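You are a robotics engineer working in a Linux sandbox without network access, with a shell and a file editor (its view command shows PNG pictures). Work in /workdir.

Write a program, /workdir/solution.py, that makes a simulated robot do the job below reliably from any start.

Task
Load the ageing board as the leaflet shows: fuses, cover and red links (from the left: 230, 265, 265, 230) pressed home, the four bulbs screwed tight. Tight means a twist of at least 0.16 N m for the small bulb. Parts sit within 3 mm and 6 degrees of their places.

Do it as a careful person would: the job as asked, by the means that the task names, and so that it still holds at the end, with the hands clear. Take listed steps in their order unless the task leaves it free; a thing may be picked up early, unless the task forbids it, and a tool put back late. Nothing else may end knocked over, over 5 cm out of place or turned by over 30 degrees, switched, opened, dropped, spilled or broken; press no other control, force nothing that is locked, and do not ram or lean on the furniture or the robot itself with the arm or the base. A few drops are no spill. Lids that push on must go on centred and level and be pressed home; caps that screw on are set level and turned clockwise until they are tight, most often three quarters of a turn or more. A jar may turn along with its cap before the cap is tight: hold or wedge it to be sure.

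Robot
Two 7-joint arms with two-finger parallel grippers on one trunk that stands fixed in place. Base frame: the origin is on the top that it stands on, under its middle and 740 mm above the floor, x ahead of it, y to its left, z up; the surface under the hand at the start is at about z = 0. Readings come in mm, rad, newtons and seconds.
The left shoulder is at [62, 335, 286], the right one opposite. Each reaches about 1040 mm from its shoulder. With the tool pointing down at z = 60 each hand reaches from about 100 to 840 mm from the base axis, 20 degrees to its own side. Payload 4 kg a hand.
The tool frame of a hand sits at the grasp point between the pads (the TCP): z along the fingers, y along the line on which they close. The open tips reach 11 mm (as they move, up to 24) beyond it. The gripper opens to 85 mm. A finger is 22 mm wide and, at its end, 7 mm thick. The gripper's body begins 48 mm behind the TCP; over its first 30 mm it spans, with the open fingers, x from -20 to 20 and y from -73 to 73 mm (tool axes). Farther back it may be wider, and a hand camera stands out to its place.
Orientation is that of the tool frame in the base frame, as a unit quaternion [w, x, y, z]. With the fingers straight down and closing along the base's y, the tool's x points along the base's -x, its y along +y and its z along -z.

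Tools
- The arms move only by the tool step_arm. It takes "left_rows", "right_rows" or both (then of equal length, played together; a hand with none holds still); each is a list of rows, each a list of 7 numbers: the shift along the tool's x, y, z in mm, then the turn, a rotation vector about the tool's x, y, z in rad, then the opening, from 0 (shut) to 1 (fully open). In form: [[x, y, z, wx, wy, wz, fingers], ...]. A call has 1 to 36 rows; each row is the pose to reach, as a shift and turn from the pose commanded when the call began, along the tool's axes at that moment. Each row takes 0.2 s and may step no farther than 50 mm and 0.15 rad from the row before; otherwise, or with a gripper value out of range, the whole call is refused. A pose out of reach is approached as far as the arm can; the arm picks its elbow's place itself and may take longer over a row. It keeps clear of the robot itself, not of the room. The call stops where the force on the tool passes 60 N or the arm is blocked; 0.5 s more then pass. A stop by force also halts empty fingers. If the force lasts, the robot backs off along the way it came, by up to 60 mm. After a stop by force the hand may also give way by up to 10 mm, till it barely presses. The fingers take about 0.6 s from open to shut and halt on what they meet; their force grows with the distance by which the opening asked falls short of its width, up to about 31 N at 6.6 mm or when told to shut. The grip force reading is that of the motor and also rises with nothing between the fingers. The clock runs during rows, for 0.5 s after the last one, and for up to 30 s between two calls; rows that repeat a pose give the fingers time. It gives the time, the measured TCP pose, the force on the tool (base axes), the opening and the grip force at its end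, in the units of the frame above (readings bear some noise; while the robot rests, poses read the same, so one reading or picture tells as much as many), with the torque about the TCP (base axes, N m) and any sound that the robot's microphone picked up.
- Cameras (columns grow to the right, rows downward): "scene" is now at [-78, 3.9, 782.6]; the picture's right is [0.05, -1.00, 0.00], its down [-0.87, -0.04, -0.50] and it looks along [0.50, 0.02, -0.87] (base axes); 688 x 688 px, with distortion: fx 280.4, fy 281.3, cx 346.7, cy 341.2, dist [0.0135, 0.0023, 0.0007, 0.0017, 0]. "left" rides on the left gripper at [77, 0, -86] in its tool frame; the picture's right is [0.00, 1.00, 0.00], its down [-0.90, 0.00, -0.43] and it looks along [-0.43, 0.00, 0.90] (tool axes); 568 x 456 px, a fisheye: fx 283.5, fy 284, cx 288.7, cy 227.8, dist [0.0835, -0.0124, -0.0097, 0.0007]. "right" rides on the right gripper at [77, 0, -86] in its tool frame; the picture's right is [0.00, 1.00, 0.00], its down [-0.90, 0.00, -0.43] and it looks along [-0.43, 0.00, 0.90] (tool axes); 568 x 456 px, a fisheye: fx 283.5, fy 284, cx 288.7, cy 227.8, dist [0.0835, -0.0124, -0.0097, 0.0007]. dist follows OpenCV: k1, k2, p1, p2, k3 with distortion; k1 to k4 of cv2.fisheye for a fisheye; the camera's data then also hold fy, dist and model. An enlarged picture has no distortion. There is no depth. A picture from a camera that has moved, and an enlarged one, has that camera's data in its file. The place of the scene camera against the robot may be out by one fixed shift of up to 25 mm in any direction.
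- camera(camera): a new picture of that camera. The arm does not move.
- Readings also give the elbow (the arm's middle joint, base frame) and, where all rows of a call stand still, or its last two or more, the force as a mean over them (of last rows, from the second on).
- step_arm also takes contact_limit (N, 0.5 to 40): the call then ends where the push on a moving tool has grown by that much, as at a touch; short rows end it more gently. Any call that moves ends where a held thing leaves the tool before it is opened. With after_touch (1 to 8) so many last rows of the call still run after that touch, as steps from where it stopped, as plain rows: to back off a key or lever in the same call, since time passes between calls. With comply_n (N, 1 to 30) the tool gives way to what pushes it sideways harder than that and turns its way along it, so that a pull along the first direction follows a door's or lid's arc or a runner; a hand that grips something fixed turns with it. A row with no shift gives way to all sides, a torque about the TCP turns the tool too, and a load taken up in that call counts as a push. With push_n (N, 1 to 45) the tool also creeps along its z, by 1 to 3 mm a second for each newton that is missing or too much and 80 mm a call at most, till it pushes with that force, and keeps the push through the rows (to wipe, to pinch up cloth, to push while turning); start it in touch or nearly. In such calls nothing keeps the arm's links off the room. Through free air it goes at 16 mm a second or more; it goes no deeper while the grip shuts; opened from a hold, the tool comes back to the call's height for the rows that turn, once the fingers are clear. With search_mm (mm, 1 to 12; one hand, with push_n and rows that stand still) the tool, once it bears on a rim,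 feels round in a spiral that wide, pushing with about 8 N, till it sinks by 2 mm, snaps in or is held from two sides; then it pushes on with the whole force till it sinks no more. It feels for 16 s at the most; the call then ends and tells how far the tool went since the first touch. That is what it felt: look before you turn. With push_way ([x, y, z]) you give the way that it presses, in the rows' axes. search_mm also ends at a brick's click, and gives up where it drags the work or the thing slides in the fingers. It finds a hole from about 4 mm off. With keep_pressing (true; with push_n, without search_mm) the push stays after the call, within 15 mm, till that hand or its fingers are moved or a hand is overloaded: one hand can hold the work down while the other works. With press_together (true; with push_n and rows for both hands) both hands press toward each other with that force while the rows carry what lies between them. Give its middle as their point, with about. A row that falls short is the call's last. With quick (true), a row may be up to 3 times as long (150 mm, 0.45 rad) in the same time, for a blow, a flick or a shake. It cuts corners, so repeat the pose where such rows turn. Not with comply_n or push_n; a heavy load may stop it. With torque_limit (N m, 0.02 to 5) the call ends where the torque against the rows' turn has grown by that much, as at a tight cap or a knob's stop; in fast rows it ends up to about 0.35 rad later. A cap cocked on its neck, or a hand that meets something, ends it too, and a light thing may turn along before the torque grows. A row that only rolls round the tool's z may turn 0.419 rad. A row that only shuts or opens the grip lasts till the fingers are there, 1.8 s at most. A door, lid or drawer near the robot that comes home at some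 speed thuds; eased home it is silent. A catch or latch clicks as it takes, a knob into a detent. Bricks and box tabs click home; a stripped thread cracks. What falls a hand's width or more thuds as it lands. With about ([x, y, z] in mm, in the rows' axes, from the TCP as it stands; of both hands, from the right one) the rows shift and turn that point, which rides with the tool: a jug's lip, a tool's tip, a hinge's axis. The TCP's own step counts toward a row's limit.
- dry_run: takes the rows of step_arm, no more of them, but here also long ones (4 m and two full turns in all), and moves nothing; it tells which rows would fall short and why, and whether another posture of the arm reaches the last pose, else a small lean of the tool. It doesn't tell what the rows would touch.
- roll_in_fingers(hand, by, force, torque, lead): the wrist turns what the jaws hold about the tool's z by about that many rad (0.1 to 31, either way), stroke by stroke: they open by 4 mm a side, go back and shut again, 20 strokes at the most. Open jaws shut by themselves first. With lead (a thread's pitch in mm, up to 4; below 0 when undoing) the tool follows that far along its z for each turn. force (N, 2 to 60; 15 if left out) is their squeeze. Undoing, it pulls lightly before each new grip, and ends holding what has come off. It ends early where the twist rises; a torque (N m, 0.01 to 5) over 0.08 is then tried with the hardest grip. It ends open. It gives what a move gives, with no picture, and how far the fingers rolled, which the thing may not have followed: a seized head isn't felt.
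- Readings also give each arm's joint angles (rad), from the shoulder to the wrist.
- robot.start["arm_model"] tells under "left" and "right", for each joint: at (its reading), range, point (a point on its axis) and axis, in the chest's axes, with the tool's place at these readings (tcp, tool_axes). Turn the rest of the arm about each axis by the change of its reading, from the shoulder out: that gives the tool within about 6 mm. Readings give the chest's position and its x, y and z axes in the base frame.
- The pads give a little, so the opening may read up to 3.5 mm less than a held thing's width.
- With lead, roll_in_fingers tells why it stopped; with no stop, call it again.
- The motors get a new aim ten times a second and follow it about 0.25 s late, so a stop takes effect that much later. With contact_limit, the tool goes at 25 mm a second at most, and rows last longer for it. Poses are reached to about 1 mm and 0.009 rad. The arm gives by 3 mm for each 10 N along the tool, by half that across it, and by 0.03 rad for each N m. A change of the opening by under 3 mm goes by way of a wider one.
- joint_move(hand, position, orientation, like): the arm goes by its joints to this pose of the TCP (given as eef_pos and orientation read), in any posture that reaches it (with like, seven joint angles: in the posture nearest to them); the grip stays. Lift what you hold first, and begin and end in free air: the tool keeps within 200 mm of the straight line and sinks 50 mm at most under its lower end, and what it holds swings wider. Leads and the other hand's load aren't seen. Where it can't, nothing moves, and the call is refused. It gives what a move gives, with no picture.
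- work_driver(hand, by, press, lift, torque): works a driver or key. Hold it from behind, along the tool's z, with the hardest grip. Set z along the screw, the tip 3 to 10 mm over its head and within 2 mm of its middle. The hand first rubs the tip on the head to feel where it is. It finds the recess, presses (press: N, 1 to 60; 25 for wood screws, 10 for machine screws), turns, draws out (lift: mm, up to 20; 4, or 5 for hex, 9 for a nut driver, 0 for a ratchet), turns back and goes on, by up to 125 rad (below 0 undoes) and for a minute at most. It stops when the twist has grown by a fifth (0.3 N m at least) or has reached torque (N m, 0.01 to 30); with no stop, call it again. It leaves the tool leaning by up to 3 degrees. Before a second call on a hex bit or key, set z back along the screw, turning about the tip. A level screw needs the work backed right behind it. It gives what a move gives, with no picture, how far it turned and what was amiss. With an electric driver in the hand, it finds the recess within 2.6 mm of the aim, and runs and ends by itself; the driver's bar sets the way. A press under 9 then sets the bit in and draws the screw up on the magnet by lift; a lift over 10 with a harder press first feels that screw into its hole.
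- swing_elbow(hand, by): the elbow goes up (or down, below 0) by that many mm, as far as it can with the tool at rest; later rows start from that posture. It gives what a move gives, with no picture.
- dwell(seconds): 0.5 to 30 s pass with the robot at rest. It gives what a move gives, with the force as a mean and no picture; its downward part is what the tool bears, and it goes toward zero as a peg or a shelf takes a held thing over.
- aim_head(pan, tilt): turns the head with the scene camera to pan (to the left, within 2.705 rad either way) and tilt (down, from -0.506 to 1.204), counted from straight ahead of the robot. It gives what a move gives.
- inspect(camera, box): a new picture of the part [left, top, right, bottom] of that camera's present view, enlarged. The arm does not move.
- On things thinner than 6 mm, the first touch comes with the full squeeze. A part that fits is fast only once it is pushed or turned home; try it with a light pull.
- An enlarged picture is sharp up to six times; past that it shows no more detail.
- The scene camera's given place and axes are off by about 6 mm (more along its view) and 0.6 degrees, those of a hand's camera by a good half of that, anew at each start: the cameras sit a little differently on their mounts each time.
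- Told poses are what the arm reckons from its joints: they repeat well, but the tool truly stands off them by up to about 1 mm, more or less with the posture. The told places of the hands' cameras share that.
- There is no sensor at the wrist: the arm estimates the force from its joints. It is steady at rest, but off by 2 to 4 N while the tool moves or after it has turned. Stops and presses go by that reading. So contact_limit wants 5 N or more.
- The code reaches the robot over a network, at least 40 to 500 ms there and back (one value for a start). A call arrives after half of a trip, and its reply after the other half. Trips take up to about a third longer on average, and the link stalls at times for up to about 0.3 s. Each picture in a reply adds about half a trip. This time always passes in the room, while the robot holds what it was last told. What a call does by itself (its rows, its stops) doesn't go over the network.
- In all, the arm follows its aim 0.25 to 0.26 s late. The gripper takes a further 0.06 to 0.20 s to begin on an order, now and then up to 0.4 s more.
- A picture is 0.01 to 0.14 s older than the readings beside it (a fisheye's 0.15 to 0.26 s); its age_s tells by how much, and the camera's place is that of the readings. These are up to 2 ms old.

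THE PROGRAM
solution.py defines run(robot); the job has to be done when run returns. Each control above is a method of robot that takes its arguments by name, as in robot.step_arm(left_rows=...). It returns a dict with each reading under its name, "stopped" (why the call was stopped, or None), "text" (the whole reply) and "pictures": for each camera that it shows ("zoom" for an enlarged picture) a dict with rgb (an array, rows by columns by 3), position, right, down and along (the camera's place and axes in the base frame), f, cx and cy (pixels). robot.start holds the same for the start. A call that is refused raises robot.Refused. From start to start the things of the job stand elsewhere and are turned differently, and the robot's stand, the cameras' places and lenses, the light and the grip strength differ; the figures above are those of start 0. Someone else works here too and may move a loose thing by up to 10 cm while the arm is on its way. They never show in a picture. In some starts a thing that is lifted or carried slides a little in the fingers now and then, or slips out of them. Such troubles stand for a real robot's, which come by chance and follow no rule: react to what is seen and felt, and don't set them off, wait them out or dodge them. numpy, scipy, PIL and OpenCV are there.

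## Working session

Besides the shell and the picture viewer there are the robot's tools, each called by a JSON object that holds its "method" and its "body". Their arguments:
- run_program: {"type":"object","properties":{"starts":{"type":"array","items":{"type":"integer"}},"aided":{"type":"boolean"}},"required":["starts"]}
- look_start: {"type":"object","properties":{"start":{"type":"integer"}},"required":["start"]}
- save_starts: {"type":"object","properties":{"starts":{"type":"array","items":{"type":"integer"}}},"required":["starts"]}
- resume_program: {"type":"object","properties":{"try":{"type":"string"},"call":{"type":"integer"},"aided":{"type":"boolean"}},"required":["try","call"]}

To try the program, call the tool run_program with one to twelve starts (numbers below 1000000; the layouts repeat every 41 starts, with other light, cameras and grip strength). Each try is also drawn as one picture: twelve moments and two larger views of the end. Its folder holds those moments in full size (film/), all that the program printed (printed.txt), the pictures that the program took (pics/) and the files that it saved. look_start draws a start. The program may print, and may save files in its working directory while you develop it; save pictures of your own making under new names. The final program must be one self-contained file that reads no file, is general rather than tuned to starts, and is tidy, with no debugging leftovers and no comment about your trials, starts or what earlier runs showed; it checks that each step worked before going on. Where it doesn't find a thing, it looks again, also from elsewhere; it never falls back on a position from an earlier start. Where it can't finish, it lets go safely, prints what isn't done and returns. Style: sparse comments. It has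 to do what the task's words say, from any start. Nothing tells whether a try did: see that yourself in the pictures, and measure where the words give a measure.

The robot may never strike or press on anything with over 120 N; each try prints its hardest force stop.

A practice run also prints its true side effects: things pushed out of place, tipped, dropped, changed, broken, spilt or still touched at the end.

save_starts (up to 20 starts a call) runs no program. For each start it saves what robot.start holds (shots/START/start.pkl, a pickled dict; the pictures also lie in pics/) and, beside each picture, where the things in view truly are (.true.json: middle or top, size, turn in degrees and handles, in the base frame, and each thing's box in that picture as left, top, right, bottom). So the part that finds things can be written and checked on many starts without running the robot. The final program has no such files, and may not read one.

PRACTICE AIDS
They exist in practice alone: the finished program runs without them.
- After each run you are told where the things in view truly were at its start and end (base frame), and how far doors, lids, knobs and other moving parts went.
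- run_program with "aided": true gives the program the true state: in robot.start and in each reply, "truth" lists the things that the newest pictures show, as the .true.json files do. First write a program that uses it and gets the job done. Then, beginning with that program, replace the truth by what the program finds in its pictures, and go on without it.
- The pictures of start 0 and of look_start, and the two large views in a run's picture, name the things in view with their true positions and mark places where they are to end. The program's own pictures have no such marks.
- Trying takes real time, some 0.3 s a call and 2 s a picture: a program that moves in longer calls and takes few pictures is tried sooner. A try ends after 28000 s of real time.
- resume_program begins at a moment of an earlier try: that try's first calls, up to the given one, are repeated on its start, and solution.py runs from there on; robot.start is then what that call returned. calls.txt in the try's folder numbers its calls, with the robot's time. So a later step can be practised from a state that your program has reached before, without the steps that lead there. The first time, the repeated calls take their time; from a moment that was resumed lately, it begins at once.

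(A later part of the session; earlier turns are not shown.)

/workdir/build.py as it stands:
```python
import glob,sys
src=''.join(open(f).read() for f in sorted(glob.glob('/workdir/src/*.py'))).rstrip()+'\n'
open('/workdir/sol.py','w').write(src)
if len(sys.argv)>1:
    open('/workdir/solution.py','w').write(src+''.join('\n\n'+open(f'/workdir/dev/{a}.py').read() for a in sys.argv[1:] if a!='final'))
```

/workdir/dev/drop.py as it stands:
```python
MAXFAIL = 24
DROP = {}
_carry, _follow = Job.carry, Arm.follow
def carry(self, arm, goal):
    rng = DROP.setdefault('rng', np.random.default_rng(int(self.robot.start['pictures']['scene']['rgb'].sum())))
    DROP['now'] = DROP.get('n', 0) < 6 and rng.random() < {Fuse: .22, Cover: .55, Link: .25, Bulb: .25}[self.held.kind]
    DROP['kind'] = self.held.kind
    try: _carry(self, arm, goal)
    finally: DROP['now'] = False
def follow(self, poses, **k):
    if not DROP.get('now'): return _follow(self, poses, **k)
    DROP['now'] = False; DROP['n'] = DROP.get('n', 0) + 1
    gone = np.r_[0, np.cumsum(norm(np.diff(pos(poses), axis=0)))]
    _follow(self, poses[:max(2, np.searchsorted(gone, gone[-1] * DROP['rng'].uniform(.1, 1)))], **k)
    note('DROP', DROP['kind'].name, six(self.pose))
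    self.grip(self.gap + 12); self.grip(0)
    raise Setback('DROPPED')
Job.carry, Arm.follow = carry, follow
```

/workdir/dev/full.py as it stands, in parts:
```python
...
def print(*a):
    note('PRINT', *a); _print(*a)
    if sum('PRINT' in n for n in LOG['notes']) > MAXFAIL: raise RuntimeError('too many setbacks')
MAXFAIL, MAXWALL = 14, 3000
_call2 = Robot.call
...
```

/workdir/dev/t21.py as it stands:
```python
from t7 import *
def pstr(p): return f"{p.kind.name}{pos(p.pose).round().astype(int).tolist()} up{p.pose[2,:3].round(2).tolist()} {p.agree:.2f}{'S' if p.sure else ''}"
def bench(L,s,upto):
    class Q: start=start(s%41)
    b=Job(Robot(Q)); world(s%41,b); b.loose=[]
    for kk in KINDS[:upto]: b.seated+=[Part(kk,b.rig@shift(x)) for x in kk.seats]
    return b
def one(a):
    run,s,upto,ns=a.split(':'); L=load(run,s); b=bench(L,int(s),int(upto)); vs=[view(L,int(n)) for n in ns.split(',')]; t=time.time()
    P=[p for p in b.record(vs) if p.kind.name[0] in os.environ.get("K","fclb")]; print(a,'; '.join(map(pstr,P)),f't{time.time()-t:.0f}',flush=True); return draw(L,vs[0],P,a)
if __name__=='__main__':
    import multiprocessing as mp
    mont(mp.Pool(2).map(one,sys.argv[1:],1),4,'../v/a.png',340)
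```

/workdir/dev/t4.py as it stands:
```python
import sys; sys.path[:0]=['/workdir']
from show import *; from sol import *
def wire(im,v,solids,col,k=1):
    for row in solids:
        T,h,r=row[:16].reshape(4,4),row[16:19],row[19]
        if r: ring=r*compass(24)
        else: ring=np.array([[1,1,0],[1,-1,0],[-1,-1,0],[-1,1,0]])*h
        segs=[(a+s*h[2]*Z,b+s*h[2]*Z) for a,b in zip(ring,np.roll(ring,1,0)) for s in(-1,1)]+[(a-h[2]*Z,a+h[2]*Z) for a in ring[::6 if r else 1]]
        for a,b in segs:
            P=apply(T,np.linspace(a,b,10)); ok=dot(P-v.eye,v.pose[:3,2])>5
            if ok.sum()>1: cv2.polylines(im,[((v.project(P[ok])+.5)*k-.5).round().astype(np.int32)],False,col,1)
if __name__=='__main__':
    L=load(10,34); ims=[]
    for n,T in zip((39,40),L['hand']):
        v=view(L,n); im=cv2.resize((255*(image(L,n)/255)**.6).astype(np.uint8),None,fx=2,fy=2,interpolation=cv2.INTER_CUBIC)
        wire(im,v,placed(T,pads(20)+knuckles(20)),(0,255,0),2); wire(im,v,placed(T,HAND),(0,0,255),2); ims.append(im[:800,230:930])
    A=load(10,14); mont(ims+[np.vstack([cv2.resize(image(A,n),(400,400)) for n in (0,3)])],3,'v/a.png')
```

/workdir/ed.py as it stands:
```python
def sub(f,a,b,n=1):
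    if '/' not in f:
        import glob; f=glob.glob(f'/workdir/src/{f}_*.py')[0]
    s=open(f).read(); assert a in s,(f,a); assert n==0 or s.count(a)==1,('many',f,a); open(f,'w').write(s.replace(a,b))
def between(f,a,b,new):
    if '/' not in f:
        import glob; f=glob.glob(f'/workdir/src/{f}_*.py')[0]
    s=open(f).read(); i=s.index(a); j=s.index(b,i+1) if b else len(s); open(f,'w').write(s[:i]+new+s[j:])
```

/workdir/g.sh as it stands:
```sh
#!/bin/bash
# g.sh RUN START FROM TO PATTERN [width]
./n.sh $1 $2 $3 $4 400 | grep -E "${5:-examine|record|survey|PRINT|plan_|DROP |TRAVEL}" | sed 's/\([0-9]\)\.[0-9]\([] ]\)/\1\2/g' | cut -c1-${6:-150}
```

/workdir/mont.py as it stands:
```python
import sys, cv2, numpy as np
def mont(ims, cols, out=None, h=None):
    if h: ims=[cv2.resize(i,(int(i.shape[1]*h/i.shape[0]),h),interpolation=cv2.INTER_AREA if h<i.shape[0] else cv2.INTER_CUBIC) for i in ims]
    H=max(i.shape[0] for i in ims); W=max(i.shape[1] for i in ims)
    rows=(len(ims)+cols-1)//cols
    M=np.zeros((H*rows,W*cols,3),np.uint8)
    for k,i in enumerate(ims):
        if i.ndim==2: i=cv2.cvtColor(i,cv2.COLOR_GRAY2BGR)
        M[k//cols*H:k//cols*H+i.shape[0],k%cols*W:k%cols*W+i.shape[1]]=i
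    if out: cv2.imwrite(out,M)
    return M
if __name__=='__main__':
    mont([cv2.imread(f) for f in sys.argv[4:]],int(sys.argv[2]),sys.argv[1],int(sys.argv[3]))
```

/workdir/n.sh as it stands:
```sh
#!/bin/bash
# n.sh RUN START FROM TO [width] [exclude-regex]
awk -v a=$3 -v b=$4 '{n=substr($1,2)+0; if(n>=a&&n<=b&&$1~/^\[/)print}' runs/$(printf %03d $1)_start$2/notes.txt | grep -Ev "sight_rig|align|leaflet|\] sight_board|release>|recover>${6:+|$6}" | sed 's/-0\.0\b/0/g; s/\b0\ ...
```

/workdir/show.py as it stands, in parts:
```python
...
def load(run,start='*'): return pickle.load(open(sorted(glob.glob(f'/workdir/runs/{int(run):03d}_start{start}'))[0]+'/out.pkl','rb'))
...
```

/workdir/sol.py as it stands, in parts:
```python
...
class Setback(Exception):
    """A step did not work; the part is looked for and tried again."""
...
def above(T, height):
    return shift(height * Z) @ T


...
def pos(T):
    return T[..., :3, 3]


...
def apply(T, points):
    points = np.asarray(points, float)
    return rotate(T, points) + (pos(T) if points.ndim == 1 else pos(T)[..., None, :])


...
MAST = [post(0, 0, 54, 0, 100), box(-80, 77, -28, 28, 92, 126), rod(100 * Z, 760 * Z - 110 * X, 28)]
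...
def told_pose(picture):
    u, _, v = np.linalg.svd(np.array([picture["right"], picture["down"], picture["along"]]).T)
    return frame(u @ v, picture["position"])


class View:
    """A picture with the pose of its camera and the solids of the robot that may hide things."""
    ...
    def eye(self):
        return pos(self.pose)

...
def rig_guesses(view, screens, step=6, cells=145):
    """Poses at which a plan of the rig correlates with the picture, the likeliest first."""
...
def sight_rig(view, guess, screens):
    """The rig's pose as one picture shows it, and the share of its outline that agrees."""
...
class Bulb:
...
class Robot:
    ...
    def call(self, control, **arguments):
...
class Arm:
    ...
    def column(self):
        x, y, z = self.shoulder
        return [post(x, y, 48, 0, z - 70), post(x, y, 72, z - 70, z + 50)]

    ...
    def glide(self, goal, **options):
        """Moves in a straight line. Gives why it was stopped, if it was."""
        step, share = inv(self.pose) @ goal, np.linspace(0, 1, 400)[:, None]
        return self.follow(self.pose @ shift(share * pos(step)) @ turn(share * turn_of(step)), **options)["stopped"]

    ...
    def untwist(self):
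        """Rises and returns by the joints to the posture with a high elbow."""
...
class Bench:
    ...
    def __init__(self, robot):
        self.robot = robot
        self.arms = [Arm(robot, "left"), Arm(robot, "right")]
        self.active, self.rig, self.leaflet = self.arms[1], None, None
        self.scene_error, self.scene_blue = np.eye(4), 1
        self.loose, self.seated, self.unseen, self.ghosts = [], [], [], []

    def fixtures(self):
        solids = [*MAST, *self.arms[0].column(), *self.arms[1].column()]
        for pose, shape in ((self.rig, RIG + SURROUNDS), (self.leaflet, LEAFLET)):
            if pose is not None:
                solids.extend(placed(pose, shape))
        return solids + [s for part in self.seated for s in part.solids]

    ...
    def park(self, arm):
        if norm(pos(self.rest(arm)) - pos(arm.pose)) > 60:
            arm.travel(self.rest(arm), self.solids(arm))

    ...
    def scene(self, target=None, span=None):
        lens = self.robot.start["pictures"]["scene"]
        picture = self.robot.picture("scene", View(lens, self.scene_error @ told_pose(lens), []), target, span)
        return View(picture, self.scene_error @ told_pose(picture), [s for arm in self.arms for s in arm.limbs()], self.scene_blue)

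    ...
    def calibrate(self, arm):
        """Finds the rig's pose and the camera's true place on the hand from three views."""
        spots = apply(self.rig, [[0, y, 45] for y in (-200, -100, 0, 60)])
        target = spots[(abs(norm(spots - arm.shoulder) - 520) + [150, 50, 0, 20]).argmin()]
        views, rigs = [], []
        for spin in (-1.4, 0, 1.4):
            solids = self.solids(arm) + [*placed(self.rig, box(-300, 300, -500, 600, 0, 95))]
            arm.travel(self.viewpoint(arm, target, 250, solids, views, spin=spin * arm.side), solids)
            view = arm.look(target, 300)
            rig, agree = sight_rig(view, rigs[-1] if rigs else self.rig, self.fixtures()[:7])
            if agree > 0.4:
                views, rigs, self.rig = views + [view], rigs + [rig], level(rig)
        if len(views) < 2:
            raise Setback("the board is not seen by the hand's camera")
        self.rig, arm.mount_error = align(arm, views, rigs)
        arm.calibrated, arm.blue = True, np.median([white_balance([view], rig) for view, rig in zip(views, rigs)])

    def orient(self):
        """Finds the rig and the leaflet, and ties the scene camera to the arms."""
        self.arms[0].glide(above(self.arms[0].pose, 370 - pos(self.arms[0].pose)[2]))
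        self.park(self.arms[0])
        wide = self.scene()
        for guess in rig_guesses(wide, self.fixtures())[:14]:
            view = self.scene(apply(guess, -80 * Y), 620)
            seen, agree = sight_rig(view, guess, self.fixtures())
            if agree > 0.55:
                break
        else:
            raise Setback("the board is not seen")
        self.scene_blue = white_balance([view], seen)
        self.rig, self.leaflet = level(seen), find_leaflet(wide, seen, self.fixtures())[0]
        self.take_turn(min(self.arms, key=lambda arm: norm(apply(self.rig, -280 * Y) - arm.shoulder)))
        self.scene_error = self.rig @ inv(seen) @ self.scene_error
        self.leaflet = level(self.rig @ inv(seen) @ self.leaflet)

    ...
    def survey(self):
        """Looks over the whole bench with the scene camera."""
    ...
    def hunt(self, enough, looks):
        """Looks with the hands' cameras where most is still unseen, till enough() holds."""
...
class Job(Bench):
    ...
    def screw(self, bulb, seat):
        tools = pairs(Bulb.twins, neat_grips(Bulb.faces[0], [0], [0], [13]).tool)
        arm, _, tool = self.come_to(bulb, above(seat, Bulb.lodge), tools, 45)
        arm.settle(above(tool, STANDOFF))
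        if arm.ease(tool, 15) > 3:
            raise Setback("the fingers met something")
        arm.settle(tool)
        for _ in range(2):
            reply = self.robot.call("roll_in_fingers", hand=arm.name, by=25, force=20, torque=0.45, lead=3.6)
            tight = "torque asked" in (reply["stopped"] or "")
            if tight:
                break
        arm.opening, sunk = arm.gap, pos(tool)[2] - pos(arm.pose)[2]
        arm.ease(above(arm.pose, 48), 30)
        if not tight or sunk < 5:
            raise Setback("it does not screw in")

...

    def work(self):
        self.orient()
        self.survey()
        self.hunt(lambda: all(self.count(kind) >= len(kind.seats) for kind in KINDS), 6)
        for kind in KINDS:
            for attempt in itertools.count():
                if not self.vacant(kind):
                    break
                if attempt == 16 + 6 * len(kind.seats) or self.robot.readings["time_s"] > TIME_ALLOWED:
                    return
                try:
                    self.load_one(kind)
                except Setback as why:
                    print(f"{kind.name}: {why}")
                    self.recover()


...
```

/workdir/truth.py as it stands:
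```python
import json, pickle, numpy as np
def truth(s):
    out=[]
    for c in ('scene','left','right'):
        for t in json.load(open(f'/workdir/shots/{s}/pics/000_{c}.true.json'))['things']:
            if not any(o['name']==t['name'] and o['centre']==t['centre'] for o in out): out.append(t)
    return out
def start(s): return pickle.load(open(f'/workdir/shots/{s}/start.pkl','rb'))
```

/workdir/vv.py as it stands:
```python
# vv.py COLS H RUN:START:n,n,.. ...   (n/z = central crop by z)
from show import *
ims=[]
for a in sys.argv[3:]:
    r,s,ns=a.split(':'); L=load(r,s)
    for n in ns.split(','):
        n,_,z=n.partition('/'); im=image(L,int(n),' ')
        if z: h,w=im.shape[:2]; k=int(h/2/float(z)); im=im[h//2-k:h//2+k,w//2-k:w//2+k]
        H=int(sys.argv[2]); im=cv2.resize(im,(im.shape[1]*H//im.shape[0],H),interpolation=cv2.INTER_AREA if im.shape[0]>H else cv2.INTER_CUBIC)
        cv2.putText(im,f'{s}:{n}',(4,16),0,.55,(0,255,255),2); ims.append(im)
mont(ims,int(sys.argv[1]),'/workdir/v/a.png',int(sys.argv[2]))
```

```bash
cd /workdir && ./g.sh 19 101 5 22 record 400 | sed 's/link[^;]*;\? *//g; s/; bulb.*//' | cut -c1-160; cd dev; K=f python3 t21.py 19:101:0:{39,42,52,55}; cd ..; python3 vv.py 3 440 19:101:39/1.6,42/1.6,67;  ./n.sh 19 33 140 154 140
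```

```text
[14 v6] record fuse[297 -282 8 0 0 -9] 0.79; fuse[462 -245 5 0 0 42] 0.75; fuse[350 -113 5 0 0 -66] 0.87
[15 v7] record fuse[350 -113 5 0 0 -67] 0.89
[16 v8] record cover[427 528 33 0 0 -168] 1.00
[17 v9] record fuse[299 -283 6 0 0 -9] 0.86; fuse[493 -190 5 0 0 -108] 0.74
[18 v10] record fuse[350 -113 5 0 0 112] 0.89
[19 v11] record bulb[251 312 61 0 0 -157] 0.97
[22 v12] record bulb[134 442 61 0 0 -131] 0.96
19:101:0:39 fuse[297, -280, 11] up[0.0, -0.27, 0.96] 0.83 t2
19:101:0:42 fuse[299, -283, 6] up[-0.0, 0.0, 1.0] 0.83 t2
19:101:0:55 fuse[299, -283, 6] up[-0.0, -0.0, 1.0] 0.86 t2
19:101:0:52 fuse[298, -282, 9] up[-0.0, -0.0, 1.0] 0.76 t2
[140 v38] ease short 0.9 at [166.3 310.1 58.5] F [1.4 0.2 -0.5]
[140 v38] pick gap 38 fuse[167.3 309.3 5.2 8.1 13.5 -61.4] 0.82 hold [6.6 0 20.1 180 0 0]
[142 v39] fit sight_hold [-0.3 0.6 -0.1] 0 [1.]
[142 v39] fit sight_hold [-0.3 0.6 -0.1] 0.2 [1.]
[142 v39] sight_hold [6.3 0 20.1 -180 0 0] gap 38 mount [ 76.6 2.14 -85.4 ]
[142 v39] fit sight_board [0.4 0.5 0.4] 0.1 [0.92]
[144 v39] ease short 0.3 at [283.3 350.6 71.2] F [-1.3 -1 0.6]
[146 v39] ease short 0.1 at [274. 350.8 106.1] F [0.9 0.7 -2.6]
[146 v39] press_home> 
[149 v40] fit sight_board [ 0.3 -0.3 0.6] 0.1 [0.99]
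[152 v40] ease short 1.2 at [293.8 346.7 81.1] F [-0.8 -0.2 1.3]
[153 v40] press (26,) at [294.7 347.8 73.6] F [-5.5 -12.8 25.9] snap None
[154 v40] ease short 20.3 at [294.4 346.9 81.3] F [0.4 1 -1.8]
[154 v40] PRINT fuse: it does not go home
```

View /workdir/v/a.png

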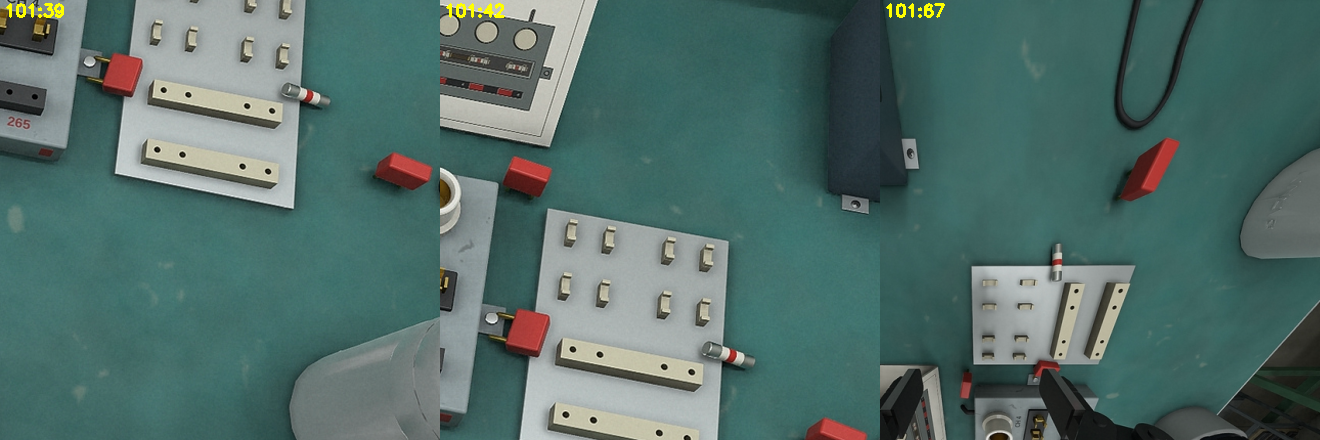

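```bash
cd /workdir && ./g.sh 19 103 190 330 "plan_seating.*cost|\] press |confirm|fit sits" 140; python3 - <<'E'
from show import *
L=load(19,103); print([k for k in L['start']]); print(L['start']['head pan, tilt'])
for c in L['calls']:
    if 'text' in c and 'search_mm' in c['args']: print([l for l in c['text'].split('\n') if 'felt' in l or 'touch' in l or 'heard' in l])
E
```

```text
[191 v48] plan_seating left cost 0 g0 w10 open 26 lean 10,10 to [245. -80. 65.]
[204 v50] press (22,) at [244 -82 85. ] F [-0 -0 0] snap stopped in row 6 (left hand): it sank and bears again or is held from two sides; th
[206 v50] confirm> 
[207 v51] fit sits [-0 0 -0] 0 [1.]
[207 v51] plan_seating left cost 1 g0 w13 open 29 lean 10,10 to [ 187. -129. 59.]
[222 v53] press (22,) at [ 186 -123 73] F [1 -0 0] snap stopped in row 8 (left hand): it sank and bears again or is held from two sides; the
[224 v53] confirm> 
[225 v54] fit sits [-0 1. 0. ] 0 [1.]
[225 v54] plan_seating right cost 0 g0 w13 open 29 lean 10,10 to [187. -49. 59.]
[241 v56] press (22,) at [187 -46 73] F [0 -0 0] snap stopped in row 8 (right hand): it sank and bears again or is held from two sides; the 
[243 v56] confirm> 
[244 v57] fit sits [-0 0 -0. ] 0 [1.]
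[249 v59] plan_seating right cost 0 g0 w13 open 29 lean 0,0 to [187. 50. 59.]
[264 v61] press (22,) at [187 50. 75] F [2 -8 10] None None
[272 v62] press (26,) at [187. 48 94] F [-0 -7 25] snap None
[273 v62] confirm> 
[274 v63] fit sits [ 0. 1. -0.] 0 [1.]
[282 v65] plan_seating left cost 1 g0 w13 open 29 lean 0,0 to [ 187. -190. 59.]
[296 v67] press (22,) at [ 186 -189 75] F [1 -1 -0] snap stopped in row 8 (left hand): it sank and bears again or is held from two sides; th
[298 v67] confirm> 
[299 v68] fit sits [-0 1 0] 0 [1.]
[299 v68] plan_seating left cost 0 g0 w45 open 61 lean 0,0 to [307. 40. 108.]
[320 v71] confirm> 
[321 v72] fit sits [0 0 0] 0 [0.93]
[326 v74] plan_seating left cost 1 g0 w45 open 61 lean 15,15 to [ 307. -120. 108.]
['stopped', 'text', 'time_s', 'left_eef_pos', 'left_orientation', 'left_contact_force', 'left_torque', 'left_finger_gap', 'left_grip_force', 'left_joint angles', 'left_elbow', 'right_eef_pos', 'right_orientation', 'right_contact_force', 'right_torque', 'right_finger_gap', 'right_grip_force', 'right_joint angles', 'right_elbow', 'chest position', 'chest axes', 'head pan, tilt', 'arm_model']
[-0.033, 1.18]
['the left tool went since the first touch: [-0.3, 0.8, -0.8]', 'heard: snap']
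['the left tool went since the first touch: [-0.9, 2.2, -4.8]', 'heard: snap']
['the right tool went since the first touch: [0.3, 0.3, -4.7]', 'heard: snap']
['the right tool went since the first touch: [0.0, 0.2, -2.9]']
['the left tool went since the first touch: [-0.5, 2.3, -4.9]', 'heard: snap']
```

```bash
cd /workdir && cat > e_tmp.py <<'E'
from ed import *
sub('i','if not tight or sunk < 5:','if not tight or sunk < min(pos(bulb.pose)[2] - pos(seat)[2], Bulb.lodge) - 3.5:')
sub('g','''        self.scene_error, self.scene_blue = np.eye(4), 1
''','''        self.scene_lens, self.scene_error, self.scene_blue = robot.start["pictures"]["scene"], np.eye(4), 1
''')
sub('g','''        lens = self.robot.start["pictures"]["scene"]
        picture = self.robot.picture("scene", View(lens, self.scene_error @ told_pose(lens), []), target, span)
''','''        picture = self.robot.picture("scene", View(self.scene_lens, self.scene_error @ told_pose(self.scene_lens), []), target, span)
''')
between('g','    def orient(self):','        self.scene_blue = white_balance','''    def find_rig(self):
        """The rig's pose as the scene camera sees it, with a wide and a close view."""
        pan, tilt = self.robot.start["head pan, tilt"]
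        for aside in (0.4, -0.4, 0):
            wide = self.scene()
            self.scene_lens = wide.picture
            for guess in rig_guesses(wide, self.fixtures()[:ROBOT_SOLIDS])[:14]:
                view = self.scene(apply(guess, -80 * Y), 620)
                seen, agree = sight_rig(view, guess, self.fixtures()[:ROBOT_SOLIDS])
                if agree > 0.55:
                    return seen, wide, view
            self.robot.call("aim_head", pan=pan + aside, tilt=tilt)
        raise Setback("the board is not seen")

    def orient(self):
        """Finds the rig and the leaflet, and ties the scene camera to the arms."""
        self.arms[0].glide(above(self.arms[0].pose, 370 - pos(self.arms[0].pose)[2]))
        self.park(self.arms[0])
        seen, wide, view = self.find_rig()
''')
sub('g','self.fixtures()[:ROBOT_SOLIDS]','self.trunk',0)
sub('g','self.fixtures()[:7]','self.trunk',0)
sub('g','''        solids = [*MAST, *self.arms[0].column(), *self.arms[1].column()]
''','''        solids = self.trunk[:]
''')
sub('g','''        self.active, self.rig''','''        self.trunk = [*MAST, *self.arms[0].column(), *self.arms[1].column()]
        self.active, self.rig''')
between('i','    def work(self):','        self.hunt(lambda','''    def work(self):
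        try:
            self.orient()
        except Setback as why:
            print(f"looking again: {why}")
            self.arms[1].untwist()
            self.orient()
        self.survey()
''')
E
python3 e_tmp.py; python3 build.py; grep -n "untwist" src/*.py; grep -h "sight_rig" runs/01[6-9]*/notes.txt | grep "^\[[0-9] v[0-9]\]" | awk '{print $2, $NF}' | sort | awk '{n[$1]++; if(n[$1]<=6) s[$1]=s[$1]" "$2} END{for(k in n) print k,n[k],s[k]}'
```

```text
src/f_arm.py:206:            self.untwist()
src/f_arm.py:254:    def untwist(self):
src/i_job.py:341:            self.arms[1].untwist()
v1] 48  0.92) 0.92) 0.93) 0.93) 0.93) 0.93)
v2] 48  0.86) 0.87) 0.89) 0.9) 0.91) 0.91)
v3] 24  0.9) 0.91) 0.92) 0.92) 0.92) 0.92)
```

```bash
cd /workdir && cat > e_tmp.py <<'E'
from ed import *
sub('i','''            self.arms[1].untwist()
''','')
sub('dev/full.py','14, 3000','14, 4200')
sub('dev/drop.py',"DROP.get('n', 0) < 6 and rng.random() < {Fuse: .22, Cover: .55, Link: .25, Bulb: .25}","DROP.get(self.held.kind, 0) < 1 + (self.held.kind is Bulb) and rng.random() < {Fuse: .2, Cover: .7, Link: .12, Bulb: .35}")
sub('dev/drop.py',"DROP['n'] = DROP.get('n', 0) + 1","DROP[DROP['kind']] = DROP.get(DROP['kind'], 0) + 1")
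E
python3 e_tmp.py; python3 build.py log full drop; cd dev; (python3 t5.py wide 9:2 9:20 10:24 10:16 10:25 10:31 10:34 11:12 11:26 11:32 11:38 11:6 2>&1 | tail -22)
```

```text
9:20 v6 FALSE bulb 0.89 [ 5. 25.  4.] at [ 35. 328.  53.]
10:24 v21 FALSE bulb 0.64 [ -73. -468.   -0.] at [ -29. -280.   61.]
11:12 v8 FALSE link 1.00 [  6. -18.  18.] at [ 122. -183.   32.]
11:26 v5 FALSE bulb 0.66 [ 308. -716.   11.] at [ 134. -561.   67.]
11:26 MISS small bulb [44.0, 177.0, 43.0]
11:32 v5 FALSE bulb 0.74 [  41. -764.   11.] at [ 132. -563.   68.]
11:32 v8 FALSE bulb 0.75 [-259. -413.   -0.] at [-302. -221.   56.]
11:32 v8 FALSE bulb 0.77 [-282. -286.  -14.] at [-345. -113.   26.]
11:32 v24 FALSE bulb 0.63 [-248.  186.  -12.] at [-280.  478.   51.]
11:32 v24 FALSE bulb 0.75 [-294.  104.  -21.] at [-349.  312.   22.]
11:38 MISS red link plug [98.0, 7.0, 19.0]
11:38 MISS small bulb [461.0, 533.0, 23.0]
bulb 97 mean [-1.15  0.33  0.39  0.93  3.83] sd [3.44 3.14 3.7 ] agree [0.71 0.76 0.78 0.78 0.78]
cover 20 mean [-0.51  0.08  0.23  0.99  3.72] sd [1.05 1.5  1.  ] agree [0.95 0.97 0.98 0.98 0.98]
fuse 108 mean [-0.16  0.08 -0.57  0.84  2.96] sd [1.64 1.27 3.21] agree [0.64 0.69 0.69 0.69 0.69]
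link 98 mean [-0.73  0.09  0.92  0.98  3.19] sd [3.79 2.8  3.24] agree [0.77 0.82 0.82 0.82 0.85]
```

```bash
cd /workdir/dev; python3 t5.py close:cover 9:2 9:20 10:24 10:16 10:25 10:31 10:34 11:12 11:26 11:32 11:38 11:6 2>&1 | tail; K=l timeout 500 python3 t7.py 20 25 34 19 26 6 14 24
```

```text
cover 12 mean [ 0.44 -0.17  0.    0.99  1.76] sd [1.18 0.48 0.  ] agree [0.88 1.   1.   1.   1.  ]
20 [245, -30]: l[253, -300] Sr30:16/16=15 Dl30:50/40=7;  t26 
25 [295, -30]: l[359, -274] Sl30:11/11=11 Dr30:55/35=6; l[423, -131] Sl30:1/1=9 Dr30:55/35=6;  t24 
34 [245, -80]: l[22, -237] Sl13:56/34=18 Dr13:45/45=5;  t15 
19 [295, 70]: l[285, -137] Sl30:0/0=11 Dl30:55/35=8;  t21 
26 [245, -80]: l[345, -336] Sr38:4/4=12 Dl30:40/50=8;  t17 
6 [245, 520]: l[473, 333] Hl13:20/20=7 Dr13:10/10=3;  t1 [0, 0, 0, 2]
14 [295, 570]: l[202, 203] Sl30:24/24=12 Dl30:30/60=6;  t17 
24 [245, 220]: l[233, -151] Sl30:1/0=10 Dr30:45/45=9; l[363, 156] Hr30:0/0=5 Dl30:35/35=2;  t20 [2, 0, 0, 0]
```

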